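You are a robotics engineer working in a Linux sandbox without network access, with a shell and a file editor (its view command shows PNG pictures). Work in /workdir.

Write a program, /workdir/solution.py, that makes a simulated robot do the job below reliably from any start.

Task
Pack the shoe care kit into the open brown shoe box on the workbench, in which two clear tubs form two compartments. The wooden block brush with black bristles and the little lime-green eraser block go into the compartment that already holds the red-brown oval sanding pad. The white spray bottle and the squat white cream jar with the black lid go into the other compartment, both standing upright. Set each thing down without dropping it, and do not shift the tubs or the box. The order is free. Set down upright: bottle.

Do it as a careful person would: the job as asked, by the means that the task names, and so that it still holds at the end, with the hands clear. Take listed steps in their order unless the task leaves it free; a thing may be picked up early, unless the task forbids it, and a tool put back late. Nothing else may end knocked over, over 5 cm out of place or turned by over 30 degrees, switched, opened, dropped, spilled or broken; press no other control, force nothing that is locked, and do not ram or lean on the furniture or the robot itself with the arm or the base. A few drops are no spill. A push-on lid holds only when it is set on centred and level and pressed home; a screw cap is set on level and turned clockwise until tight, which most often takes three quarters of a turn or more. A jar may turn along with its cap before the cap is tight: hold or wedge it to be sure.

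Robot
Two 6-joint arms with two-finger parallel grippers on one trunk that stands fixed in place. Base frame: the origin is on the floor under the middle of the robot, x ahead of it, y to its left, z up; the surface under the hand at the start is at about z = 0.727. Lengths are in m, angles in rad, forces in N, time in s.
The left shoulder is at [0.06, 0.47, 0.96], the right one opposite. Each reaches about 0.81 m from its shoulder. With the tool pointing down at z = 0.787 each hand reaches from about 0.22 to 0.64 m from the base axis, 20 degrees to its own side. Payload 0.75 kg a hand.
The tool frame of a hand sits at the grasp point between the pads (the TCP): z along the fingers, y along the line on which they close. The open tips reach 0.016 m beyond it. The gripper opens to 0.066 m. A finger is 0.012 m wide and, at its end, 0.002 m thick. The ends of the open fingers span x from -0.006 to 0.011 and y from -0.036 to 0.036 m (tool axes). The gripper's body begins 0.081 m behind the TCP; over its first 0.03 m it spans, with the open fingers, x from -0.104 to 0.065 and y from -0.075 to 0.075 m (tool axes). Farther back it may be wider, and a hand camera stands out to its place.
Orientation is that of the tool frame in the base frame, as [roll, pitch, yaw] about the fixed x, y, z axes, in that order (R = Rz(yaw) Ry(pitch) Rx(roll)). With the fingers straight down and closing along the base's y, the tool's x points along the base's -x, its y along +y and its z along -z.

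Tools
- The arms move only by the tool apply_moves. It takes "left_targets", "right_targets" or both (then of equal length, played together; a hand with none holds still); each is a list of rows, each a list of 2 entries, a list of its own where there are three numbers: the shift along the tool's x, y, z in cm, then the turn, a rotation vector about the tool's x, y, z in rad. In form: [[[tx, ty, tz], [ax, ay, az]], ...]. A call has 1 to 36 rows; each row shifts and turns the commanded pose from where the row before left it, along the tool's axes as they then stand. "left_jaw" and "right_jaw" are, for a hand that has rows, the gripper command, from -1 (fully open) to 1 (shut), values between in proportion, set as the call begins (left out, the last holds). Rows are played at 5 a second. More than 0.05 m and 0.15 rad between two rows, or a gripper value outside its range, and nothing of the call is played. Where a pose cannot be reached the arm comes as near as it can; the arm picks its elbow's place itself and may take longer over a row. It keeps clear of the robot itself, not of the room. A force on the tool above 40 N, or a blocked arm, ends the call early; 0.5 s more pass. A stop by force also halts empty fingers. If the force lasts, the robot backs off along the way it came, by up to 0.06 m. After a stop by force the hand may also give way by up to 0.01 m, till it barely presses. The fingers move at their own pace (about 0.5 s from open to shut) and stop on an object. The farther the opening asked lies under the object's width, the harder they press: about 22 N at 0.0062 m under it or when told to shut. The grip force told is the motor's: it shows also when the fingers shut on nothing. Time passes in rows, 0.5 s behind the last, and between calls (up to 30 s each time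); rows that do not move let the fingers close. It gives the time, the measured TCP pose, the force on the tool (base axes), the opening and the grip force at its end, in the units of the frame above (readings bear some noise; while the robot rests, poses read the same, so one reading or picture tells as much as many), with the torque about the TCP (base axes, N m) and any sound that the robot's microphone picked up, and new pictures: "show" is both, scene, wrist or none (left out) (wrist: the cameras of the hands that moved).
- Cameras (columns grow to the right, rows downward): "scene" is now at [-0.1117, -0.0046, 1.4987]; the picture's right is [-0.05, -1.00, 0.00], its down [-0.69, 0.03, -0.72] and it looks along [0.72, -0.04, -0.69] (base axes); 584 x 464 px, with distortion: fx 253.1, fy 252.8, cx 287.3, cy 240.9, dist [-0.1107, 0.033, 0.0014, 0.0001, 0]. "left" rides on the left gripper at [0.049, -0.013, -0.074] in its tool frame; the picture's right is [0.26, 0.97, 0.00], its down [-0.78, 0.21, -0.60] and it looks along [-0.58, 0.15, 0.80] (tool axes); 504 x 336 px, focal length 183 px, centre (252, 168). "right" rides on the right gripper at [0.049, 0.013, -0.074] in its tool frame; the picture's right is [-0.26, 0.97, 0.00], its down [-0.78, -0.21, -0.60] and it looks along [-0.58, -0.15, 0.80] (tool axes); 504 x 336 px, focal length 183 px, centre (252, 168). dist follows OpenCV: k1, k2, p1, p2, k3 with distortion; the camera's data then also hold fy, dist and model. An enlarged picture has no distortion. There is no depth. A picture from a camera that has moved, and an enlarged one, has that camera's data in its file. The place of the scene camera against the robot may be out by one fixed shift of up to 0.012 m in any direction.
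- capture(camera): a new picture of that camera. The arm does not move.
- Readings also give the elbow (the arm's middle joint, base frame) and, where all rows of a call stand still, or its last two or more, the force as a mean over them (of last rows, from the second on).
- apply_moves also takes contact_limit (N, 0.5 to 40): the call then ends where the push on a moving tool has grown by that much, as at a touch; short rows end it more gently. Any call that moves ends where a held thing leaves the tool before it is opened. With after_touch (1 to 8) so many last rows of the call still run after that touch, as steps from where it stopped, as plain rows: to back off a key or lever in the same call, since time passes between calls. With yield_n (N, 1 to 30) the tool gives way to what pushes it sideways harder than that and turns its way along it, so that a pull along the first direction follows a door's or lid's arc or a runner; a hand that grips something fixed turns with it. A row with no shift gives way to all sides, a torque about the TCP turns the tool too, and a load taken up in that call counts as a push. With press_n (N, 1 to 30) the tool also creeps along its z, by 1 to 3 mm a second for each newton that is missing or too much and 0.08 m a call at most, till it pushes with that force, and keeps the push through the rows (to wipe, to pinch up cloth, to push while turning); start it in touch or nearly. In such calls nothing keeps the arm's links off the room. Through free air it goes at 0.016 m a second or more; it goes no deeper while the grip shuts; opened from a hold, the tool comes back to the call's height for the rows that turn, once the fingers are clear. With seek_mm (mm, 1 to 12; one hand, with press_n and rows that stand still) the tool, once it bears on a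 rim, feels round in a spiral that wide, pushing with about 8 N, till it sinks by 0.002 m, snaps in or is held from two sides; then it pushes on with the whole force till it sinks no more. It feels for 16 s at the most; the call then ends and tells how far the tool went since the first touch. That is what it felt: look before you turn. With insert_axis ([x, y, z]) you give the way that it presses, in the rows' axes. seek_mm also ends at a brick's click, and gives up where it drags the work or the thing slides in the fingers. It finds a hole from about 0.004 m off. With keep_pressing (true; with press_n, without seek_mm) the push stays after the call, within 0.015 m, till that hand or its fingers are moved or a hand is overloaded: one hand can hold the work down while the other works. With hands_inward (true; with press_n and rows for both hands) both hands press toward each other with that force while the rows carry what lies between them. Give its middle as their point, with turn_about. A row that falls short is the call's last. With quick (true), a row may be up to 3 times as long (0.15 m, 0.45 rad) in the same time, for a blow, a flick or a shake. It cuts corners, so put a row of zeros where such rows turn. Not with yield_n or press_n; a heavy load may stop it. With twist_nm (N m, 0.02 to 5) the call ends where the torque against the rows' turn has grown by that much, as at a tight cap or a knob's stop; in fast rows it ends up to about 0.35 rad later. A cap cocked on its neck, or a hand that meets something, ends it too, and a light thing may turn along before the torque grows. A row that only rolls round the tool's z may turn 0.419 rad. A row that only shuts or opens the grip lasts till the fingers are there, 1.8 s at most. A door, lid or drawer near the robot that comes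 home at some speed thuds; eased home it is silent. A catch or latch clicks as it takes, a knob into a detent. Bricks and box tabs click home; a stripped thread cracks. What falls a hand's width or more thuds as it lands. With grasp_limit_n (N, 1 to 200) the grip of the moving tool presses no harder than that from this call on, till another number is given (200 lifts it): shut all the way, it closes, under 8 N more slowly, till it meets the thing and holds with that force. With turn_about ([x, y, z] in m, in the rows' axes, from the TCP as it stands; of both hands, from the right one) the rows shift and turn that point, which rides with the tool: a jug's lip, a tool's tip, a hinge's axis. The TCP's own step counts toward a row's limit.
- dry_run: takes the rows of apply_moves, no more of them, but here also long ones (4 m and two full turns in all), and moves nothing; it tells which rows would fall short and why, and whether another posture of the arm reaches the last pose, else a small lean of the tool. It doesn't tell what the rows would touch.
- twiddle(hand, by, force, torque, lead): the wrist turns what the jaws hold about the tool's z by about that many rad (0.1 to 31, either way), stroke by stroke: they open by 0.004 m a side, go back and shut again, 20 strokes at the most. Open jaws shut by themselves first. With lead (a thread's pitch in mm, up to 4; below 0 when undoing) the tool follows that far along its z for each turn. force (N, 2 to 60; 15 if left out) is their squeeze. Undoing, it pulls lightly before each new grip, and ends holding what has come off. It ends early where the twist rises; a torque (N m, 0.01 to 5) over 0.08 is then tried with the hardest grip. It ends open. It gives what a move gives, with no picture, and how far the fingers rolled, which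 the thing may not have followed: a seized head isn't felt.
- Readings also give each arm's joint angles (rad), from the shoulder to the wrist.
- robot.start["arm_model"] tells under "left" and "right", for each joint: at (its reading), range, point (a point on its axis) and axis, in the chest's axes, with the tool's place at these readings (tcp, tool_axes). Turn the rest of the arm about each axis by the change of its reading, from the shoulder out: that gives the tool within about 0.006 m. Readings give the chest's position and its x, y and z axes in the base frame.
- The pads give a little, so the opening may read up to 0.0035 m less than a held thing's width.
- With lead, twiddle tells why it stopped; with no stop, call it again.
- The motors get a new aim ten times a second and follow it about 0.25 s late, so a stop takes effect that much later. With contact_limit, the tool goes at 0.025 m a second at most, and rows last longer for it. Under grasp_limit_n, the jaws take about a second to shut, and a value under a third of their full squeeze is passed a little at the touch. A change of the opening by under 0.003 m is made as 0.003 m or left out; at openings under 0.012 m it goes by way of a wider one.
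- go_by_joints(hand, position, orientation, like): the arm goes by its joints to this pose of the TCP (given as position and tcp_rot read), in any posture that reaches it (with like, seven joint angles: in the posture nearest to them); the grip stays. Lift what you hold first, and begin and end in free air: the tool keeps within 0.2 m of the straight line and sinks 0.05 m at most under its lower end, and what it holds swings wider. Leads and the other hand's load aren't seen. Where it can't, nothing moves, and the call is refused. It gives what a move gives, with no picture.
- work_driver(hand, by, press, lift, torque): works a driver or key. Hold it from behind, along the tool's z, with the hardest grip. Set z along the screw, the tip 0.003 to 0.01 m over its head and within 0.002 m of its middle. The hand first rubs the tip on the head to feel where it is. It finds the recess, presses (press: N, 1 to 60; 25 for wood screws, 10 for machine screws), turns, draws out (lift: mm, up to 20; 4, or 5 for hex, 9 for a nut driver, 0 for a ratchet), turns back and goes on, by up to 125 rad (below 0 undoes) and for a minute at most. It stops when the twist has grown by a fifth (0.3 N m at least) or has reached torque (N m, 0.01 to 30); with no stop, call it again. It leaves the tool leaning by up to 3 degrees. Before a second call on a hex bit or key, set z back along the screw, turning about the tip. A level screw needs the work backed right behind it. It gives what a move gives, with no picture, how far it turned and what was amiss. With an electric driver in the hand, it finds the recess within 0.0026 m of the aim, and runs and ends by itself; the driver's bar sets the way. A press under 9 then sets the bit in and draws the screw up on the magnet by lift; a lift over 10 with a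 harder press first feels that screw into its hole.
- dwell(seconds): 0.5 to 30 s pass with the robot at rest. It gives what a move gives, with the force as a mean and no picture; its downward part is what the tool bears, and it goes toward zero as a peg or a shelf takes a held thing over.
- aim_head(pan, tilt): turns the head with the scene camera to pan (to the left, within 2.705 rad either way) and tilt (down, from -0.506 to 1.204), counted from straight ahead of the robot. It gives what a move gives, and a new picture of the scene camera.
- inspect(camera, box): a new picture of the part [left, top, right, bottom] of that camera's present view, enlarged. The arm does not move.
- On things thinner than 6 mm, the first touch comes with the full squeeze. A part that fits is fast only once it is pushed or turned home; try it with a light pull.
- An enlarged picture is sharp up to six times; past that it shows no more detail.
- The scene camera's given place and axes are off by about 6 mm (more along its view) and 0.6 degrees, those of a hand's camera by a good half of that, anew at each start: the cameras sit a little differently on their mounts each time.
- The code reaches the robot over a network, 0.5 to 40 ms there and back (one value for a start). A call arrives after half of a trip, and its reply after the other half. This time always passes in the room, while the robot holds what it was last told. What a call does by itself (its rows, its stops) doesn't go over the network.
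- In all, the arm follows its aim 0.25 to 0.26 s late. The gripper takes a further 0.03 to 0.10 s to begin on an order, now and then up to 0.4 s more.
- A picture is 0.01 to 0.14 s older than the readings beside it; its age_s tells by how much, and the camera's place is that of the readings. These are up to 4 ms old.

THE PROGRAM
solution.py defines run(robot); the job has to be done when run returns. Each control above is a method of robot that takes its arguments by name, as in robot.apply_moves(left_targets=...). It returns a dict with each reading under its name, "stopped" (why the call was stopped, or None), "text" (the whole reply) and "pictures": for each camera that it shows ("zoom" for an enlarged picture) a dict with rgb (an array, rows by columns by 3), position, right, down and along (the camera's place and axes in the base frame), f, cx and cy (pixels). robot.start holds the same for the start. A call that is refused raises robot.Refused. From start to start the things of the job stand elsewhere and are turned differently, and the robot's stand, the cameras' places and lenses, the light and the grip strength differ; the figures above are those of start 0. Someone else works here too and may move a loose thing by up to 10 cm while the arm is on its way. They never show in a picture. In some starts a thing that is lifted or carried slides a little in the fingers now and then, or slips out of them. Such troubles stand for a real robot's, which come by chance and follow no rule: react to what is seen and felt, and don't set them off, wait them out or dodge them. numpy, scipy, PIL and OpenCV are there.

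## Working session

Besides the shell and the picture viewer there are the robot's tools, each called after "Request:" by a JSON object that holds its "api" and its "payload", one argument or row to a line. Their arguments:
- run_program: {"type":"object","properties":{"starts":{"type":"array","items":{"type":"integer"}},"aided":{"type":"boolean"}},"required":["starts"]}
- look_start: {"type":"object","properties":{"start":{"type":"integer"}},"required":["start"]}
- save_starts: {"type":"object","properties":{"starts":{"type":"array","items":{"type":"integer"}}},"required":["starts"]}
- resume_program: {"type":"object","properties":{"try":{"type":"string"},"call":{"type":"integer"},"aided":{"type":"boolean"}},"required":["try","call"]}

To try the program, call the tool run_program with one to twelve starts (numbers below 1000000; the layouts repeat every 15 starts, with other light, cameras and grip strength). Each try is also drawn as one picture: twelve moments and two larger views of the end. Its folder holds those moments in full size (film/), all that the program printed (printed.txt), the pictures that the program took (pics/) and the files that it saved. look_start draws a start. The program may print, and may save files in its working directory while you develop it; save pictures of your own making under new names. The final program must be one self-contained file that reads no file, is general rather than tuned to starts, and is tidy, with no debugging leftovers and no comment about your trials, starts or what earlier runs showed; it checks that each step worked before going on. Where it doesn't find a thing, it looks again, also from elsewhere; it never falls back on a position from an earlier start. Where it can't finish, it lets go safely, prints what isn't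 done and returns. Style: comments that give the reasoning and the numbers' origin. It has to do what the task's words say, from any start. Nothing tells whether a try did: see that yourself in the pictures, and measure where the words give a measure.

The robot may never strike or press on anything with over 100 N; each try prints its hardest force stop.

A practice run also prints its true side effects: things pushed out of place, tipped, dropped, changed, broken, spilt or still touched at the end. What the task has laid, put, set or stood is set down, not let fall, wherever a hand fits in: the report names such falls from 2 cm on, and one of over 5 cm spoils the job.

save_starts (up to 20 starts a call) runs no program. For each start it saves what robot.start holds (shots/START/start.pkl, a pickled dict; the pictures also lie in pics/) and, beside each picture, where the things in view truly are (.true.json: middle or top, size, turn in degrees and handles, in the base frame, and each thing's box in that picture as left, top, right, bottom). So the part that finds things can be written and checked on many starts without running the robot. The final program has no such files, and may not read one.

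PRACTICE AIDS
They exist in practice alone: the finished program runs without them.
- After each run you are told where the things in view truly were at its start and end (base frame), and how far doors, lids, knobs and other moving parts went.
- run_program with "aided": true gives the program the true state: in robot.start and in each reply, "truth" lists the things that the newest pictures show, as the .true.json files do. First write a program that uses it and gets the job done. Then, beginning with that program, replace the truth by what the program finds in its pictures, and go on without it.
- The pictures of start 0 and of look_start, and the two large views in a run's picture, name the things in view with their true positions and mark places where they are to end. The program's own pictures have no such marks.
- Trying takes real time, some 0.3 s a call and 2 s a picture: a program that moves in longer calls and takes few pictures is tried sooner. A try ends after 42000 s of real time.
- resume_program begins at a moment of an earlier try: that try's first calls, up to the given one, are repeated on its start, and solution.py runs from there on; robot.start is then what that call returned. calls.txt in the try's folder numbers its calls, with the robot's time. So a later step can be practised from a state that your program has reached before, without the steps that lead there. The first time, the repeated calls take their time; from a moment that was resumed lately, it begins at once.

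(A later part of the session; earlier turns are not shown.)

```bash
cd /workdir && cat src/10_head.py src/40_arm.py
```

```text
"""Pack the shoe care kit into the two tubs of the shoe box.

1. The head camera finds the box and the four things. The box, of known size and standing on the
   bench, fixes the "bench frame": the base frame but for the head camera's small sideways error.
2. Each hand looks at the box from several sides. That gives the errors of its joint readings and
   of its camera's mount, so that the fingers can be steered to a millimetre or two.
3. For each thing a hand, a grasp and a place in the tub are chosen that keep the gripper clear.
   The hand camera finds the thing again before the grasp, in the grip and after setting it down.
"""
import itertools
from contextlib import suppress
from dataclasses import dataclass
from functools import cached_property

import cv2
import numpy as np
from numpy.linalg import inv, norm
from scipy.spatial.transform import Rotation

# Lengths are in metres. The sizes of the box, the kit and the gripper are those of the parts
# themselves; where anything stands comes from the pictures.
BENCH = 0.727  # height of the bench, from the robot's description
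UP = np.array([0.0, 0.0, 1.0])

# The box's frame lies in the middle of its foot, y along its length, the pad's tub at -y.
BOX_HALF = np.array([0.0955, 0.1505])
BOX_HEIGHT = 0.107
BOX_WALL = 0.003


@dataclass(frozen=True)
class Tub:
    y: float  # of its middle, where two tubs stand side by side in the box
    rim: tuple  # half sizes over the lip
    mouth: tuple  # half sizes inside, under the lip
    floor: tuple  # half sizes of the floor
    height: float  # of the rim over the bench
    rest: float  # height over the bench at which things come to stand


PAD_TUB = Tub(-0.07, (0.0835, 0.0595), (0.075, 0.050), (0.068, 0.042), 0.066, 0.012)
FREE_TUB = Tub(0.07, (0.0845, 0.0627), (0.078, 0.055), (0.071, 0.047), 0.062, 0.008)
TUB_CORNER = 0.02  # radius
PAD_HALF = (0.043, 0.033)


class Trouble(Exception):
    """A step did not work out."""


class Blocked(Trouble):
    """A hand has met something on its way."""


# ---------------------------------------------------------------------------------- geometry
# A pose is a 4 x 4 matrix. An outline is an array of short strokes (n, 2, 3) that run
# anticlockwise round a shape as the camera sees it.

def pose(position=(0, 0, 0), turn=(0, 0, 0)):
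    """The pose with this position and this rotation vector or matrix."""
    turn = np.asarray(turn, float)
    result = np.eye(4)
    result[:3, :3] = turn if turn.ndim == 2 else cv2.Rodrigues(turn)[0]
    result[:3, 3] = position
    return result


def on_bench(x, y, yaw=0.0):
    return pose((x, y, BENCH), UP * yaw)


def turn_about(point, turn):
    return pose(point, turn) @ pose(-np.asarray(point))


def shifted(frame, shift):
    return pose(shift) @ frame


def apply(frame, points):
    return np.asarray(points) @ frame[:3, :3].T + frame[:3, 3]


def turn_of(frame):
    return Rotation.from_matrix(frame[:3, :3]).as_rotvec()


def heading(vector):
    return np.arctan2(vector[1], vector[0])


def wrap(angle):
    return (angle + np.pi) % (2 * np.pi) - np.pi


def grid(*axes):
    return np.stack(np.meshgrid(*axes, indexing="ij"), -1).reshape(-1, len(axes))


def steps(half, step):
    """Values from -half to half, zero among them."""
    count = round(half / step)
    return np.arange(-count, count + 1) * step


def oblong(half, z, corner=0.0):
    """Points anticlockwise round a rectangle with rounded corners."""
    points = []
    for quarter, signs in enumerate(((1, 1), (-1, 1), (-1, -1), (1, -1))):
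        x, y = (np.asarray(half) - corner) * signs
        for angle in (quarter + np.linspace(0, 1, 13 if corner else 1)) * np.pi / 2:
            points.append((x + corner * np.cos(angle), y + corner * np.sin(angle), z))
    return np.array(points)


def ring(radius, z):
    return oblong((radius, radius), z, radius)


def strokes(points, count, closed=True):
    """An outline of evenly spaced strokes along a polygon."""
    points = np.vstack([points, points[:1]]) if closed else np.asarray(points)
    way = np.r_[0, np.cumsum(norm(np.diff(points, axis=0), axis=1))]
    at = (np.arange(count)[:, None] + (0.5, 0.51)) * way[-1] / count
    return np.stack([np.interp(at, way, axis) for axis in points.T], -1)


def silhouette(points, eye, count):
    """The outline of the convex body round these points as it shows from the eye."""
    along = points.mean(0) - eye
    along /= norm(along)
    right = np.cross(along, np.eye(3)[np.argmin(abs(along))])
    rays = (points - eye) @ np.c_[right, np.cross(right, along), along]
    hull = cv2.convexHull((rays[:, :2] / rays[:, 2:]).astype(np.float32), returnPoints=False)
    return strokes(points[hull[:, 0]], count)


# ---------------------------------------------------------------------------------- the arms

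DOWN = pose(turn=np.diag([-1.0, 1.0, -1.0]))  # fingers straight down, closing along the base's y
OPEN = 0.066  # the gripper's full opening
TIP = 0.016  # the fingertips beyond the TCP
JOINTS = (0, 1, 3, 4, 5, 6)  # the third of the seven readings is no joint on this arm
# Measured by moving the joints to and fro, in rad and in rad per m that the wrist hangs out from the
# shoulder: how far weight and friction hold each joint back from its command. Friction is put a
# sixth too low, so that a joint that turns round falls short rather than overshoots.
WEIGHT = np.array([[0, 0, -6, 0, 0, 0], [0, -55, 0, 0, 0, 0]]) * 1e-3
FRICTION = np.array([[2, 3.5, 6.5, 2, 3, 2], [0, 26, 0, 0, 0, 0]]) * 1e-3

# Likely sizes of an arm's unknowns: the zeros of its six joints, the sag of shoulder and elbow
# (rad per m of lever), turn and shift of its camera, turn and shift of the bench frame.
ZEROS, SAG, CAMERA_TURN, CAMERA_SHIFT, BENCH_TURN, BENCH_SHIFT = (
    slice(0, 6), slice(6, 8), slice(8, 11), slice(11, 14), slice(14, 17), slice(17, 20))
ERROR_SPREAD = np.repeat([0.015, 0.05, 0.02, 0.006, 0.004, 0.006, 0.012, 0.004], [3, 3, 2, 3, 3, 3, 2, 1])


def tool_pose(position, azimuth, lean=0.0, roll=0.0):
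    """Fingers down, then leaning so that they point ahead along the azimuth, or aside by roll."""
    return pose(position, UP * azimuth) @ pose(turn=(roll, 0, 0)) @ pose(turn=(0, -lean, 0)) @ DOWN


def finger_sections(gap):
    """Cross-sections (finger, section, corner, xyz) of the two wedge-shaped fingers."""
    sections = ((TIP, -0.003, 0.008, 0.000, 0.002), (-0.024, -0.017, 0.015, 0.004, 0.022),
                (-0.040, -0.022, 0.023, 0.005, 0.025), (-0.075, -0.024, 0.023, 0.008, 0.025))
    finger = np.array([[(x0, y0, z), (x1, y0, z), (x1, y1, z), (x0, y1, z)] for z, x0, x1, y0, y1 in sections])
    finger[..., 1] += gap / 2
    return np.array([finger, finger * (1, -1, 1)])


def finger_outline():
    """The open fingers as the hand camera sees them: near outer edge, tip and far inner edge."""
    near, far = np.array([0.0076, OPEN / 2, 0.0162]), np.array([-0.0022, OPEN / 2, 0.0170])
    edges = [((near + (0.0051, 0.0161, -0.03), near), 20), ((near, far), 8),
             ((far, far + (-0.0146, 0.004, -0.04)), 20)]
    finger = np.vstack([strokes(ends, count, closed=False) for ends, count in edges])
    return np.vstack([finger, finger[:, ::-1] * (1, -1, 1)])


class Link:
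    """Passes calls to the robot and keeps the newest readings."""

    def __init__(self, robot):
        self.robot = robot
        self.readings = dict(robot.start)

    def call(self, name, **arguments):
        try:
            reply = getattr(self.robot, name)(**arguments)
        except self.robot.Refused as refusal:
            raise Trouble(f"{name} was refused: {refusal}") from refusal
        self.readings.update(reply)
        return reply


class Arm:
    """One arm, steered in the bench frame through a model of the errors of its readings."""

    def __init__(self, link, name):
        self.link, self.name = link, name
        self.side = 1 if name == "left" else -1
        start = link.readings
        model = start["arm_model"][name]
        chest = pose(start["chest position"], np.transpose(start["chest axes"]))
        self._at = np.take(model["at"], JOINTS)
        self._points = apply(chest, np.take(model["point"], JOINTS, 0))
        self._axes = np.take(model["axis"], JOINTS, 0) @ chest[:3, :3].T
        self._tool = chest @ pose(model["tcp"], Rotation.from_matrix(model["tool_axes"]).as_matrix().T)
        self.upper_arm, self.forearm, self.hand_length = norm(
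            np.diff([*self._points[[1, 2, 4]], self._tool[:3, 3]], axis=0), axis=1)
        self.reach = self.upper_arm + self.forearm - 0.007  # the elbow must stay a little bent
        self._mount = inv(self._read()) @ camera_pose(start["pictures"][name])
        self.errors = np.zeros(len(ERROR_SPREAD))
        self.calibrated = False
        self.command = self._read()  # the pose that the robot was last told, as far as known
        self.stray = np.zeros(6)  # shift and turn of the command beyond what weight and friction explain
        self.drag = np.zeros(6)  # the way each joint last moved, -1 to 1

    # --- readings and kinematics

    def _read(self):
        readings = self.link.readings
        turn = Rotation.from_euler("xyz", readings[self.name + "_tcp_rot"]).as_matrix()
        return pose(readings[self.name + "_position"], turn)

    def _chain(self, angles):
        """The tool's pose, and a point and the direction of each joint's axis."""
        frame, points, axes = np.eye(4), [], []
        for point, axis, angle in zip(self._points, self._axes, angles - self._at):
            points.append(apply(frame, point))
            axes.append(frame[:3, :3] @ axis)
            frame = frame @ turn_about(point, axis * angle)
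        return frame @ self._tool, np.array(points), np.array(axes)

    def _solve(self, goal, angles):
        """The joint angles near these that give the goal, by damped Newton steps."""
        for _ in range(12):
            tool, points, axes = self._chain(angles)
            miss = np.r_[goal[:3, 3] - tool[:3, 3], turn_of(goal @ inv(tool))]
            if norm(miss) < 2e-5:
                break
            slopes = np.c_[np.cross(axes, tool[:3, 3] - points), axes]
            step = np.linalg.solve(slopes @ slopes.T + 1e-5 * np.eye(6), slopes @ miss)
            angles = angles + step * min(1, 0.2 / abs(step).max())
            angles[2] = max(angles[2], 0.3)  # the elbow is straight at 0.2
        return angles

    def _levers(self, angles):
        """How far the wrist hangs out from shoulder and elbow."""
        points = self._chain(angles)[1]
        return norm(points[4, :2] - points[1:3, :2], axis=1)

    @staticmethod
    def _offsets(errors, levers):
        return errors[ZEROS] + np.r_[0, errors[SAG] * levers, 0, 0, 0]

    def _to_bench(self, errors):
        return shifted(turn_about(self._tool[:3, 3], errors[BENCH_TURN]), errors[BENCH_SHIFT])

    def _true_tool(self, angles, levers, errors):
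        return self._to_bench(errors) @ self._chain(angles + self._offsets(errors, levers))[0]

    def _camera_mount(self, errors):
        return shifted(self._mount, errors[CAMERA_SHIFT]) @ pose(turn=errors[CAMERA_TURN])

    @property
    def angles(self):
        """The joint readings, made finer with the tool's pose, which is told to more digits."""
        return self._solve(self._read(), np.take(self.link.readings[self.name + "_joint angles"], JOINTS))

    @property
    def pose(self):
        angles = self.angles
        return self._true_tool(angles, self._levers(angles), self.errors)

    @property
    def gap(self):
        return self.link.readings[self.name + "_finger_gap"]

    @property
    def shoulder(self):
        return apply(self._to_bench(self.errors), self._points[1])

    def wrist_and_elbow(self, tools):
        """Where wrist and elbow are for each of these tool poses."""
        wrist = tools[:, :3, 3] - self.hand_length * tools[:, :3, 2]
        distance = norm(wrist - self.shoulder, axis=1, keepdims=True)
        out = (wrist - self.shoulder) / distance
        up = UP - out * out[:, 2:]
        along = (distance ** 2 + self.upper_arm ** 2 - self.forearm ** 2) / (2 * distance)
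        rise = np.sqrt(np.maximum(self.upper_arm ** 2 - along ** 2, 0))
        return wrist, self.shoulder + along * out + rise * up / norm(up, axis=1, keepdims=True)

    def reaches(self, tools):
        """Which tool poses the arm can take and steer well.

        The wrist bends 126 and rolls 175 degrees at most. Nearly straight, it would have to spin
        round for a small move, so it stays bent downward.
        """
        wrist, elbow = self.wrist_and_elbow(tools)
        out, forearm, fingers = wrist - self.shoulder, (wrist - elbow) / self.forearm, tools[:, :3, 2]
        bend = np.degrees(np.arccos(np.clip((forearm * fingers).sum(1), -1, 1)))
        downward = (np.cross(forearm, fingers) * np.cross(UP, out)).sum(1) > 0
        roll = np.degrees(wrap(heading(tools[:, :2, 1].T) - np.pi / 2 - heading(out.T)))
        return (norm(out, axis=1) <= self.reach) & downward & (bend > 13) & (bend < 118) & (abs(roll) < 155)

    def within_reach(self, tool):
        """The pose, drawn level toward the shoulder as far as the arm's length asks."""
        out = tool[:3, 3] - self.hand_length * tool[:3, 2] - self.shoulder
        allowed = np.sqrt(max((self.reach + 0.003) ** 2 - out[2] ** 2, 0))
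        return shifted(tool, out * (1, 1, 0) * min(allowed / norm(out[:2]) - 1, 0))

    # --- moving

    def _numbers(self, tool):
        """Position, tilt and azimuth. The azimuth counts so that no way crosses the wrist's stop."""
        outward = heading(tool[:3, 3] - self.hand_length * tool[:3, 2] - self.shoulder)
        azimuth = outward + wrap(heading(tool[:, 1]) - np.pi / 2 - outward)
        return np.r_[tool[:3, 3], turn_of(pose(turn=-UP * azimuth) @ tool @ DOWN), azimuth]

    def way(self, corners, stride):
        """Poses along straight lines through these poses, at most stride metres apart."""
        poses = []
        for a, b in itertools.pairwise(map(self._numbers, corners)):
            # The hand's outermost parts lie about a quarter of a metre from the TCP.
            count = int(max(norm(b[:3] - a[:3]), 0.25 * norm(b[3:] - a[3:])) / stride) + 1
            for x in np.linspace(a, b, count + 1)[1:]:
                poses.append(self.within_reach(pose(x[:3], UP * x[6]) @ pose(turn=x[3:6]) @ DOWN))
        return poses

    def _play(self, commands, **options):
        """Send the robot through these commanded poses and let it come to rest. Returns why it stopped early."""
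        rows = []
        for command in commands:
            step = inv(self.command) @ command
            count = int(max(norm(step[:3, 3]) / 0.049, norm(turn_of(step)) / 0.149)) + 1  # a row's limits
            shares = [pose(step[:3, 3] * k, turn_of(step) * k) for k in np.linspace(0, 1, count + 1)]
            rows += [[(100 * (inv(a) @ b)[:3, 3]).tolist(), turn_of(inv(a) @ b).tolist()]
                     for a, b in itertools.pairwise(shares)]
            self.command = command
        rows += [[[0, 0, 0], [0, 0, 0]]] * 2
        for first in range(0, len(rows), 36):
            stop = self.link.call("apply_moves", **{self.name + "_targets": rows[first:first + 36]}, **options)["stopped"]
            if stop:
                # The robot now commands the pose that it reads, so friction is what bears the weight.
                weight = self._lag(self.angles, 0)
                self.command, self.stray = self._read(), np.zeros(6)
                self.drag = np.clip(weight / (weight - self._lag(self.angles, 1)), -1, 1)
                return stop
        return None

    def _lag(self, angles, drag):
        return (1, self._levers(angles)[0]) @ (WEIGHT + FRICTION * drag)

    def reset_command(self):
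        """Rows are steps from a commanded pose that the robot does not tell. Set it to a known one."""
        readings = self.link.readings
        self.command = self._read()
        self.link.call("go_by_joints", hand=self.name, position=readings[self.name + "_position"],
                       orientation=readings[self.name + "_tcp_rot"], like=readings[self.name + "_joint angles"])

    def _readings_for(self, tool, angles):
        offsets = self._offsets(self.errors, self._levers(angles))
        return self._solve(inv(self._to_bench(self.errors)) @ tool, angles + offsets) - offsets

    def _follow(self, way, touching):
        """Go along these poses, telling each joint as much beyond them as it will lag behind."""
        angles, start, commands = self.angles, self.pose, []
        if not touching:
            expected = self._chain(angles + self._lag(angles, self.drag))[0]
            stray = np.r_[(self.command - expected)[:3, 3], turn_of(self.command @ inv(expected))]
            self.stray += 0.65 * (stray - self.stray)  # part of it is chance, and different next time
        for tool in way:
            before, angles = angles, self._readings_for(tool, angles)
            self.drag = np.clip(self.drag + (angles - before) / 0.002, -1, 1)
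            command = self._chain(angles + self._lag(angles, self.drag))[0]
            stray = self.stray / (1 + (norm((tool - start)[:3, 3]) / 0.1) ** 2)  # it holds for short ways only
            commands.append(shifted(turn_about(command[:3, 3], stray[3:]) @ command, stray[:3]))
        self.stray = stray
        return self._play(commands)

    def move(self, *goals, stride=0.025, touching=False):
        """Move from where the tool is through the goals, by stride metres a row (five a second).

        With the elbow nearly straight, friction alone can read as 40 N. Such a stop is gone on from.
        """
        way = self.way([self.pose, *goals], stride)
        for _ in range(4):
            stop = self._follow(way, touching)
            if stop is None:
                return
            if "force" not in stop or self.angles[2] > 1.1:
                break
            here = self.pose
            way = way[np.argmin([norm((tool - here)[:3, 3]) for tool in way]):]
        raise Blocked(f"the {self.name} arm was {stop}")

    def descend(self, goal, *heights):
        """Come down to the goal with a halt at each height over it.

        Each leg makes good the error of the one before, and the shoulder, which has most friction,
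        keeps turning the same way. Returns the way that the fingertips still lack.
        """
        for height in (*heights, 0):
            above = shifted(goal, UP * height)
            if above[2, 3] < self.pose[2, 3] or not height:
                self.move(above, stride=0.012)
                if self.miss(above)[2] < -0.012:  # more than friction accounts for
                    raise Blocked(f"something is in the way of the {self.name} hand")
        return self.miss(goal)

    def miss(self, goal):
        return apply(goal - self.pose, UP * TIP)

    def set_gap(self, gap):
        jaw = {self.name + "_jaw": float(np.clip(1 - 2 * gap / OPEN, -1, 1))}
        for _ in range(3):  # a stop by force halts the fingers too
            if self._play([self.command] * 2, **jaw) is None:
                return
        raise Blocked(f"the {self.name} hand is stuck")

    # --- the hand camera

    def look(self):
        picture = self.link.call("capture", camera=self.name)["pictures"][self.name]
        mount = self._camera_mount(self.errors)
        view = View(picture, self.pose @ mount)
        for finger in finger_sections(self.gap):
            for pair in itertools.pairwise(finger):
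                corners = view.pixels(apply(inv(mount), np.vstack(pair)))
                cv2.fillConvexPoly(view.hidden, cv2.convexHull(np.int32(corners.round())), 1)
        spare = 7 if self.calibrated else 21  # pixels; the mount's error moves the fingers by up to 10
        view.hidden = cv2.dilate(view.hidden, np.ones((spare, spare), np.uint8))
        return view

    def calibrate(self, shots, box):
        """Find the arm's errors from (view, joint readings) of the box, taken with open fingers.

        Returns the share of the outlines that then lies on edges.
        """
        levers = [self._levers(angles) for _, angles in shots]
        parts = [box.outlines(view.pose[:3, 3]) for view, _ in shots]
        layers = [(view, weights) for (view, _), outlines in zip(shots, parts) for weights, _ in outlines]

        def box_model(errors):
            mount = self._camera_mount(errors)
            cameras = [inv(self._true_tool(angles, lever, errors) @ mount) for (_, angles), lever in zip(shots, levers)]
            return [apply(camera, outline) for camera, outlines in zip(cameras, parts) for _, outline in outlines]

        def finger_model(errors):
            return [apply(inv(self._camera_mount(errors)), fingers)]

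        # In the mean of the pictures the room blurs away and the fingers stay.
        first = shots[0][0]
        mean = View({"rgb": np.mean([view.rgb for view, _ in shots], 0), "f": first.f,
                     "cx": first.centre[0] + 0.5, "cy": first.centre[1] + 0.5}, None)
        fingers = finger_outline()
        tries = np.zeros((13 ** 3, len(ERROR_SPREAD)))
        tries[:, CAMERA_SHIFT] = grid(*[steps(0.009, 0.0015)] * 3)
        scores = mean.edge_scores(BLACK, np.array([finger_model(x)[0] for x in tries]), 3)
        tries[:] = fit_edges([(mean, BLACK)], finger_model, ERROR_SPREAD, tries[scores.argmax()])[0]

        # The wrist's zeros may be out by several degrees while the TCP is out by millimetres only:
        # try them in steps, each with the zeros of the first three joints that keep the TCP put.
        tool, points, axes = self._chain(self._at)
        slopes = np.cross(axes, tool[:3, 3] - points)
        tries[:, 3:6] = np.radians(grid(*[steps(7.8, 1.3)] * 3))
        tries[:, :3] = -tries[:, 3:6] @ slopes[3:] @ inv(slopes[:3])
        outlines = zip(*([outline[::2] for outline in box_model(x)] for x in tries))
        scores = sum(view.edge_scores(weights, np.array(many), 4) for (view, weights), many in zip(layers, outlines))
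        fits = [fit_edges(layers + [(mean, BLACK)], lambda x: box_model(x) + finger_model(x), ERROR_SPREAD,
                          start, (8, 5, 3, 2, 1.5)) for start in best_apart(tries, scores, 0.04, 4)]
        self.errors, quality = max(fits, key=lambda fit: fit[1].mean())
        return quality.mean()
```

```bash
cd /workdir && cat src/60_job.py
```

```text
# ---------------------------------------------------------------------------------- the job

SURE = 0.5  # share of a thing's outline that must lie on edges; chance fits reach about 0.35
LIKELY = 0.3  # the same, where it is expected to within a few millimetres
MOVED = 0.015  # two views of a thing that has kept still agree better than this
TRAVEL = BENCH + 0.2  # empty fingertips at this height pass 3 cm over the bottle
# (azimuth, lean, distance) from which a hand looks at the box, so that all its joints vary.
CALIBRATION_VIEWS = ((75, 35, 0.28), (50, 45, 0.33), (35, 25, 0.28), (0, 30, 0.3), (5, 15, 0.18), (40, 20, 0.18))
# (x, y, azimuth) from which the left hand overlooks its half of the bench; the right one mirrors them.
SEARCH_VIEWS = ((0.42, 0.36, -60), (0.3, 0.25, 0), (0.3, 0.2, -80), (0.55, 0.3, -20))
EMPTY = 0.004  # fingers that shut farther hold nothing: the eraser reads 8 mm at the least
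TRIES = 4  # for each thing


class Head:
    """The scene camera. Its enlarged pictures are sharp and free of distortion."""

    def __init__(self, link):
        self.link = link
        self.picture = link.readings["pictures"]["scene"]
        self.correction = np.eye(4)

    def aim(self, point):
        ray = point - np.asarray(self.picture["position"])
        tilt = np.arctan2(-ray[2], norm(ray[:2]))
        self.picture = self.link.call("aim_head", pan=float(heading(ray)), tilt=float(tilt))["pictures"]["scene"]

    def view(self, point, width):
        """An enlarged view round a point, that many metres wide."""
        whole = self.picture
        local = apply(inv(self.correction @ camera_pose(whole)), point)
        flat = local[:2] / local[2]
        bent = flat * np.polyval([whole["dist"][1], whole["dist"][0], 1], flat @ flat)
        size = np.array(whole["rgb"].shape[1::-1])
        half = size * min(whole["f"] * width / local[2] / size[0], 1) / 2
        middle = np.clip(whole["f"] * bent + (whole["cx"], whole["cy"]), half, size - half)
        box = [int(edge) for edge in (*(middle - half), *(middle + half))]
        picture = self.link.call("inspect", camera="scene", box=box)["pictures"]["zoom"]
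        return View(picture, self.correction @ camera_pose(picture))


def best_of(fits):
    return max(fits, key=lambda fit: fit[1], default=(None, 0.0))


def at_height(frame, z):
    return shifted(frame, UP * (z - frame[2, 3]))


def with_tips_at(tool, z):
    return at_height(tool, z - TIP * tool[2, 2])


def turn_between(thing, a, b):
    """The least turn that takes the thing from one pose to the other: its two ends are alike."""
    return 0 if thing.round else wrap(2 * (heading(b[:, 0]) - heading(a[:, 0]))) / 2


def apart(thing, a, b):
    """How far the thing's farthest point lies from its place in the other pose."""
    return norm(a[:2, 3] - b[:2, 3]) + abs(turn_between(thing, a, b)) * thing.solids[0][0][0]


class Job:
    def __init__(self, robot):
        self.link = Link(robot)
        self.head = Head(self.link)
        self.arms = [Arm(self.link, name) for name in ("left", "right")]
        self.room = Room()

    # --- the box and the hands

    def find_box(self):
        """Find the box with the head camera, looking ahead first and then to either side."""
        room, before = self.room, self.room.box
        for y in (0, 0.3, -0.3):
            middle = np.array([0.45, y, BENCH])
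            self.head.aim(middle)
            guess = spot_box(self.head.view(middle, 1.1))
            if guess is None:
                continue
            view = self.head.view(apply(guess, UP * 0.06), 0.42)
            frame, correction, quality = fit_box(view, guess, camera_free=before is None)
            if quality > 0.6:  # a free rim reaches 0.8 and more
                self.head.correction, view.pose = correction @ self.head.correction, correction @ view.pose
                for thing in room.things_in(PAD_TUB) + room.things_in(FREE_TUB):  # they have moved with it
                    room.places[thing] = frame @ inv(before.pose) @ room.places[thing]
                room.box = Box(frame, view)
                return
        raise Trouble("the shoe box is not to be seen")

    def box_in_place(self):
        box = self.room.box.pose
        frame, _, quality = fit_box(self.head.view(apply(box, UP * 0.06), 0.42), box, camera_free=False)
        return quality > LIKELY and norm(frame[:2, 3] - box[:2, 3]) < 0.003

    def calibrate(self, arm):
        arm.reset_command()
        over, shots = self.room.box.pose[:3, 3] + (0, 0.04 * arm.side, 0.075), []
        for back in (0.04, 0.08):  # a second round from elsewhere, if the first does not fit
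            for azimuth, lean, distance in CALIBRATION_VIEWS:
                arm.move(tool_pose(over, -arm.side * np.radians(azimuth))
                         @ pose((back, 0, 0), (0, -np.radians(lean), 0)) @ pose(-UP * distance))
                shots.append((arm.look(), arm.angles))
            self.park(arm)
            if not self.box_in_place():
                raise Trouble("the box has been moved")
            arm.calibrated = arm.calibrate(shots, self.room.box) > SURE
            if arm.calibrated:
                return
        raise Trouble(f"the {arm.name} hand's pictures of the box do not fit together")

    # --- finding the things

    def candidates(self, thing, view, middle, radius):
        """(pose, quality) for each place near middle where the thing may be standing."""
        fits = thing.standing_fits(view, thing.guesses(view, middle, radius), self.room.box)
        return [(frame, quality) for frame, quality in fits if self.room.has_space(thing, frame)]

    def seek(self, thing, view, middle, radius):
        """The thing's pose if it clearly shows near middle, else None."""
        frame, quality = best_of(self.candidates(thing, view, middle, radius))
        return frame if quality > SURE else None

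    def confirm(self, thing, view, height_error=0.0):
        """The thing's pose if it shows about where it was last seen, else None."""
        known = self.room.places[thing]
        guesses = [known, *thing.guesses(view, known[:3, 3], 0.02)]
        frame, quality = best_of(thing.standing_fits(view, guesses, self.room.box, height_error))
        return frame if quality > (LIKELY if apart(thing, frame, known) < 0.008 else SURE) else None

    def follow(self, thing, view):
        """Whether the thing shows within 12 cm of where it was. If someone has moved it, note that."""
        known, frame = self.room.places[thing], self.confirm(thing, view)
        if frame is None:
            frame = self.seek(thing, view, known[:3, 3], 0.12)
        if frame is not None and apart(thing, frame, known) > MOVED:
            self.room.note(thing, frame)
        return frame is not None

    def close_view(self, thing, frame):
        return self.head.view(apply(frame, UP * thing.height / 2), 0.3)

    def survey(self):
        """With both hands parked, find the box and all that is not packed yet."""
        room = self.room
        if room.box is None or not self.box_in_place():
            self.find_box()
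        for arm in self.arms:
            if not arm.calibrated:
                self.calibrate(arm)
        for thing in room.unpacked:
            if thing in room.places:
                room.note(thing, self.confirm(thing, self.close_view(thing, room.places[thing])))
        if room.missing:
            self.seek_by_head()
        for arm in self.arms:
            self.seek_by_hand(arm)
            self.park(arm)
        for arm, tub in zip(self.arms, sorted(room.box.tubs, key=lambda tub: -room.box.tubs[tub][1, 3])):
            self.inspect_tub(arm, tub, room.missing)
            self.park(arm)

    def seek_by_head(self):
        """Take a close look at the likeliest places in two wide views that cover all the hands reach."""
        middles = [np.array([0.42, y, BENCH]) for y in (0.25, -0.25)]
        views = [self.head.view(middle + UP * 0.03, 0.66) for middle in middles]
        for thing in self.room.missing:
            fits = [fit for middle, view in zip(middles, views) for fit in self.candidates(thing, view, middle, 0.25)]
            places = np.array([frame[:3, 3] for frame, _ in fits])
            for place in best_apart(places, np.array([quality - LIKELY for _, quality in fits]), 0.02, 3):
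                self.room.note(thing, self.seek(thing, self.close_view(thing, pose(place)), place, 0.02))
                if thing in self.room.places:
                    break

    def seek_by_hand(self, arm):
        """Look from other sides for what the head does not see, such as the jar behind the bottle."""
        for x, y, azimuth in SEARCH_VIEWS:
            if not self.room.missing:
                return
            arm.move(tool_pose((x, y * arm.side, TRAVEL + 0.03), np.radians(azimuth * arm.side)))
            view = arm.look()
            middle = (view.on_level(view.centre[None], BENCH)[0] + (*view.pose[:2, 3], BENCH)) / 2
            for thing in self.room.missing:
                self.room.note(thing, self.seek(thing, view, middle, 0.2))

    def inspect_tub(self, arm, tub, things):
        """Look for these things in a tub, from more sides if need be. Strike off those not seen there."""
        room, middle = self.room, apply(self.room.box.tubs[tub], UP * tub.rest)
        unseen = list(things)
        for azimuth in (10, 80, 45) if tub is PAD_TUB else (80, 45, 10):  # first along the gap between the two
            if not unseen:
                return
            arm.move(tool_pose((*middle[:2], TRAVEL + 0.02), -arm.side * np.radians(azimuth), 0.15) @ pose((0.04, 0, 0)))
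            view = arm.look()
            for thing in list(unseen):
                frame = self.confirm(thing, view) if thing in room.places else None
                if frame is None:
                    frame = self.seek(thing, view, middle, 0.05)
                if frame is not None:
                    room.note(thing, frame)
                    unseen.remove(thing)
        for thing in unseen:
            room.note(thing, None)

    # --- moving about

    def park(self, arm):
        """Beside the robot, where the hand hides nothing on the bench."""
        goal = tool_pose((0.22, 0.56 * arm.side, TRAVEL + 0.1), 0.0)
        if norm(arm.pose[:3, 3] - goal[:3, 3]) > 0.05:
            arm.move(with_tips_at(arm.pose, max(arm.pose[2, 3], TRAVEL + 0.02)), goal)

    def travel(self, arm, goal, thing=None, held=None, lowest=0.0):
        """Go up, across and down to the goal, as high as it takes to pass everything by 25 mm."""
        start = arm.pose
        for z in max(start[2, 3], goal[2, 3], lowest) + np.arange(0, 0.16, 0.015):
            corners = [at_height(start, z), at_height(goal, z)]
            if self.room.clearances(arm, np.array(arm.way(corners, 0.01)), arm.gap, thing, held).min() > 0.025:
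                break
        arm.move(*corners, goal, stride=0.025 if held is None else 0.018)

    # --- taking hold

    def approach(self, thing):
        """Plan, and bring the open hand high over the thing. Plan anew if anything has been moved."""
        room = self.room
        for _ in range(4):
            plan, before = choose(room, self.arms, thing), dict(room.places)
            self.park(self.arms[plan.arm is self.arms[0]])
            self.travel(plan.arm, with_tips_at(room.places[thing] @ plan.grasp @ pose((0.05, 0, 0)), TRAVEL))
            view = plan.arm.look()
            if not self.follow(thing, view):
                raise Trouble(f"the {thing.name} is no longer where it was")
            for other in room.things_in(None):
                if other is not thing and view.sees(before[other][:3, 3]):
                    self.follow(other, view)
            if all(room.places[other] is frame for other, frame in before.items()):
                return plan
        raise Trouble(f"the {thing.name} does not keep still")

    def track(self, arm, thing):
        """The thing's pose by the hand camera, which shares the errors of the fingers.

        From this near, the thing's size in the picture also tells the few millimetres of error in height.
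        """
        known, frame = self.room.places[thing], self.confirm(thing, arm.look(), height_error=0.003)
        if frame is None or apart(thing, frame, known) > MOVED:
            raise Trouble(f"the {thing.name} is no longer where it was")
        frame = pose(frame[:3, 3], UP * (heading(known[:, 0]) + turn_between(thing, known, frame)))
        self.room.note(thing, frame)
        return frame

    def take(self, thing, plan):
        """Come down in two steps, looking after each, and grip. Returns the thing's pose in the tool."""
        arm, place = plan.arm, self.room.places[thing]
        body = thing.solids[0][1]
        self.travel(arm, with_tips_at(place @ plan.grasp, TRAVEL))
        arm.set_gap(plan.pinch.width + TAKE_PLAY)
        try:
            for height in (0.05, 0.014):
                arm.descend(with_tips_at(place @ plan.grasp, place[2, 3] + body + height), 0.015)
                place = self.track(arm, thing)
            grasp = place @ plan.grasp
            miss = arm.descend(with_tips_at(grasp, place[2, 3] + body + 0.005), 0.004)
            for _ in range(3):  # the jar leaves only 3 mm on either side
                if abs(miss @ grasp[:3, 1]) > 0.001 or norm(miss[:2]) > 0.003:
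                    miss = arm.descend(at_height(grasp, arm.pose[2, 3]))
            miss = arm.descend(grasp, 0.015, 0.004)
            if norm(miss[:2]) > 0.005 or miss[2] < -0.008:  # on top of the eraser, 11 mm would be lacking
                raise Blocked(f"the fingers do not get down beside the {thing.name}")
        except Blocked:
            self.room.snags.append(place @ plan.grasp)
            raise
        if plan.pinch.z < 0:  # the fingertips have felt where the bench is; ease off so that they can slide
            grasp = at_height(grasp, arm.pose[2, 3] + plan.pinch.z)
            arm.move(shifted(arm.pose, UP * 0.0004), touching=True)
        arm.set_gap(0)
        self.check_grip(thing, plan)
        # Shutting, the fingers have drawn it to their middle and squared it up.
        return shifted(inv(pinch_pose(plan.pinch, plan.lean)), (inv(arm.pose) @ grasp)[:3, 3] * (1, 0, 1))

    @staticmethod
    def check_grip(thing, plan):
        arm = plan.arm
        if not -0.006 < arm.gap - plan.pinch.width < 0.003:  # the pads give by up to 3.5 mm
            raise Trouble(f"the fingers are {arm.gap * 1000:.0f} mm apart, which does not suit the {thing.name}")

    def in_hand(self, thing, plan, held):
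        """The thing's pose in the tool as the hand camera shows it: it may slide or tip in the grip."""
        self.check_grip(thing, plan)
        view, tool = plan.arm.look(), plan.arm.pose
        tips = tool @ pose(UP * 0.01)
        spread = (0.004, 0.001, thing.slide, 0.02, thing.sway, 0.02)
        tries = grid((-1, 0, 1), (-1, 0, 1), (-1, 0, 1))
        slips = [pose((thing.slide * x, 0, thing.slide * z), (0, thing.sway * tilt, 0)) for x, z, tilt in tries]
        fits = [thing.fit(view, tips @ slip @ inv(tips) @ tool @ held, spread, about=tips) for slip in slips]
        frame, quality = fits[np.argmax([quality for _, quality in fits] - 0.02 * abs(tries).sum(1))]
        return inv(tool) @ frame if quality > LIKELY else held

    # --- setting down

    @staticmethod
    def lower(arm, goal):
        """Go straight down until the tool stays behind its aim: the thing then bears on the floor."""
        arm.descend(shifted(goal, UP * 0.007), 0.02, 0.008)
        for depth in np.arange(-0.003, 0.02, 0.003):
            aim = shifted(goal, -UP * depth)
            arm.move(aim, stride=0.003, touching=True)
            # Pressing harder would drag the light tub along; it is done only if the floor comes too soon.
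            if arm.miss(aim)[2] < (-0.0035 if arm.miss(goal)[2] > -0.004 else -0.007):
                break

    @staticmethod
    def let_go(arm, pinch):
        """Stop pressing, open only as far as the tub allows, and rise straight up."""
        with suppress(Blocked):
            arm.move(arm.pose, touching=True)
        arm.set_gap(max(arm.gap, pinch.width) + RELEASE_PLAY)
        start = arm.pose
        arm.move(shifted(start, UP * 0.025), stride=0.005, touching=True)
        arm.move(shifted(start, UP * 0.055), stride=0.008)
        arm.move(with_tips_at(start, TRAVEL), stride=0.015)
        arm.set_gap(OPEN)

    def carry(self, thing, plan, held):
        """Bring the thing to 35 mm over its place. Returns the tool's last goal and the thing's place."""
        arm, room = plan.arm, self.room
        # What is taller than the box, and cannot be seen just now, might be anywhere on the way.
        unseen = [other.height for other in room.unpacked if other is not thing and other.height > BOX_HEIGHT
                  and not (other in room.places and self.follow(other, self.close_view(other, room.places[other])))]
        lowest = arm.pose[2, 3] + max(unseen, default=0) + 0.02
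        arm.move(shifted(arm.pose, UP * 0.02), stride=0.006, touching=True)
        held = self.in_hand(thing, plan, held)
        self.travel(arm, shifted(final_pose(room, thing, plan, held), UP * (BOX_HEIGHT + 0.005)), thing, held, lowest)
        held = self.in_hand(thing, plan, held)
        goal = final_pose(room, thing, plan, held)
        place = goal @ held
        if not self.box_in_place():
            raise Trouble("the box has been moved")
        arm.descend(shifted(goal, UP * 0.035), 0.06, 0.04, 0.02)
        slid = goal @ self.in_hand(thing, plan, held) - place
        return shifted(goal, -slid[:3, 3]), place

    def put_back(self, thing, arm, held, origin):
        """Set down what is still in the grip: where it came from or, failing that, straight below."""
        arm.set_gap(0)  # time for empty fingers to meet
        with suppress(Trouble):
            if arm.gap > EMPTY and norm((arm.pose - origin)[:2, 3]) > 0.015:
                self.travel(arm, shifted(origin, UP * 0.05), thing, held)
        with suppress(Trouble):  # then it bears on something already
            if arm.gap > EMPTY:
                self.lower(arm, at_height(arm.pose, origin[2, 3]))

    def pack(self, thing):
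        room = self.room
        if thing in room.missing:
            raise Trouble(f"the {thing.name} is not to be seen")
        plan = self.approach(thing)
        arm, origin = plan.arm, None
        try:
            held = self.take(thing, plan)
            origin = arm.pose
            goal, place = self.carry(thing, plan, held)
            self.lower(arm, goal)
        except Trouble:
            if origin is not None:
                self.put_back(thing, arm, held, origin)
            raise
        finally:
            self.let_go(arm, plan.pinch)
        room.note(thing, place)
        self.inspect_tub(arm, thing.tub, room.things_in(thing.tub))
        if thing in room.unpacked:
            raise Trouble(f"the {thing.name} cannot be seen standing in its tub")

    def run(self):
        room, tries = self.room, dict.fromkeys(KIT, 0)
        while thing := next((thing for thing in room.unpacked if tries[thing] < TRIES), None):
            tries[thing] += 1
            try:
                for arm in self.arms:
                    self.park(arm)
                self.survey()
                if thing in room.unpacked:
                    self.pack(thing)
            except Trouble as trouble:
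                print(f"Packing the {thing.name}: {trouble}.")
        for arm in self.arms:
            with suppress(Trouble):
                self.park(arm)
        for thing in room.unpacked:
            print(f"Not done: the {thing.name} is not in its compartment.")


def run(robot):
    Job(robot).run()
```

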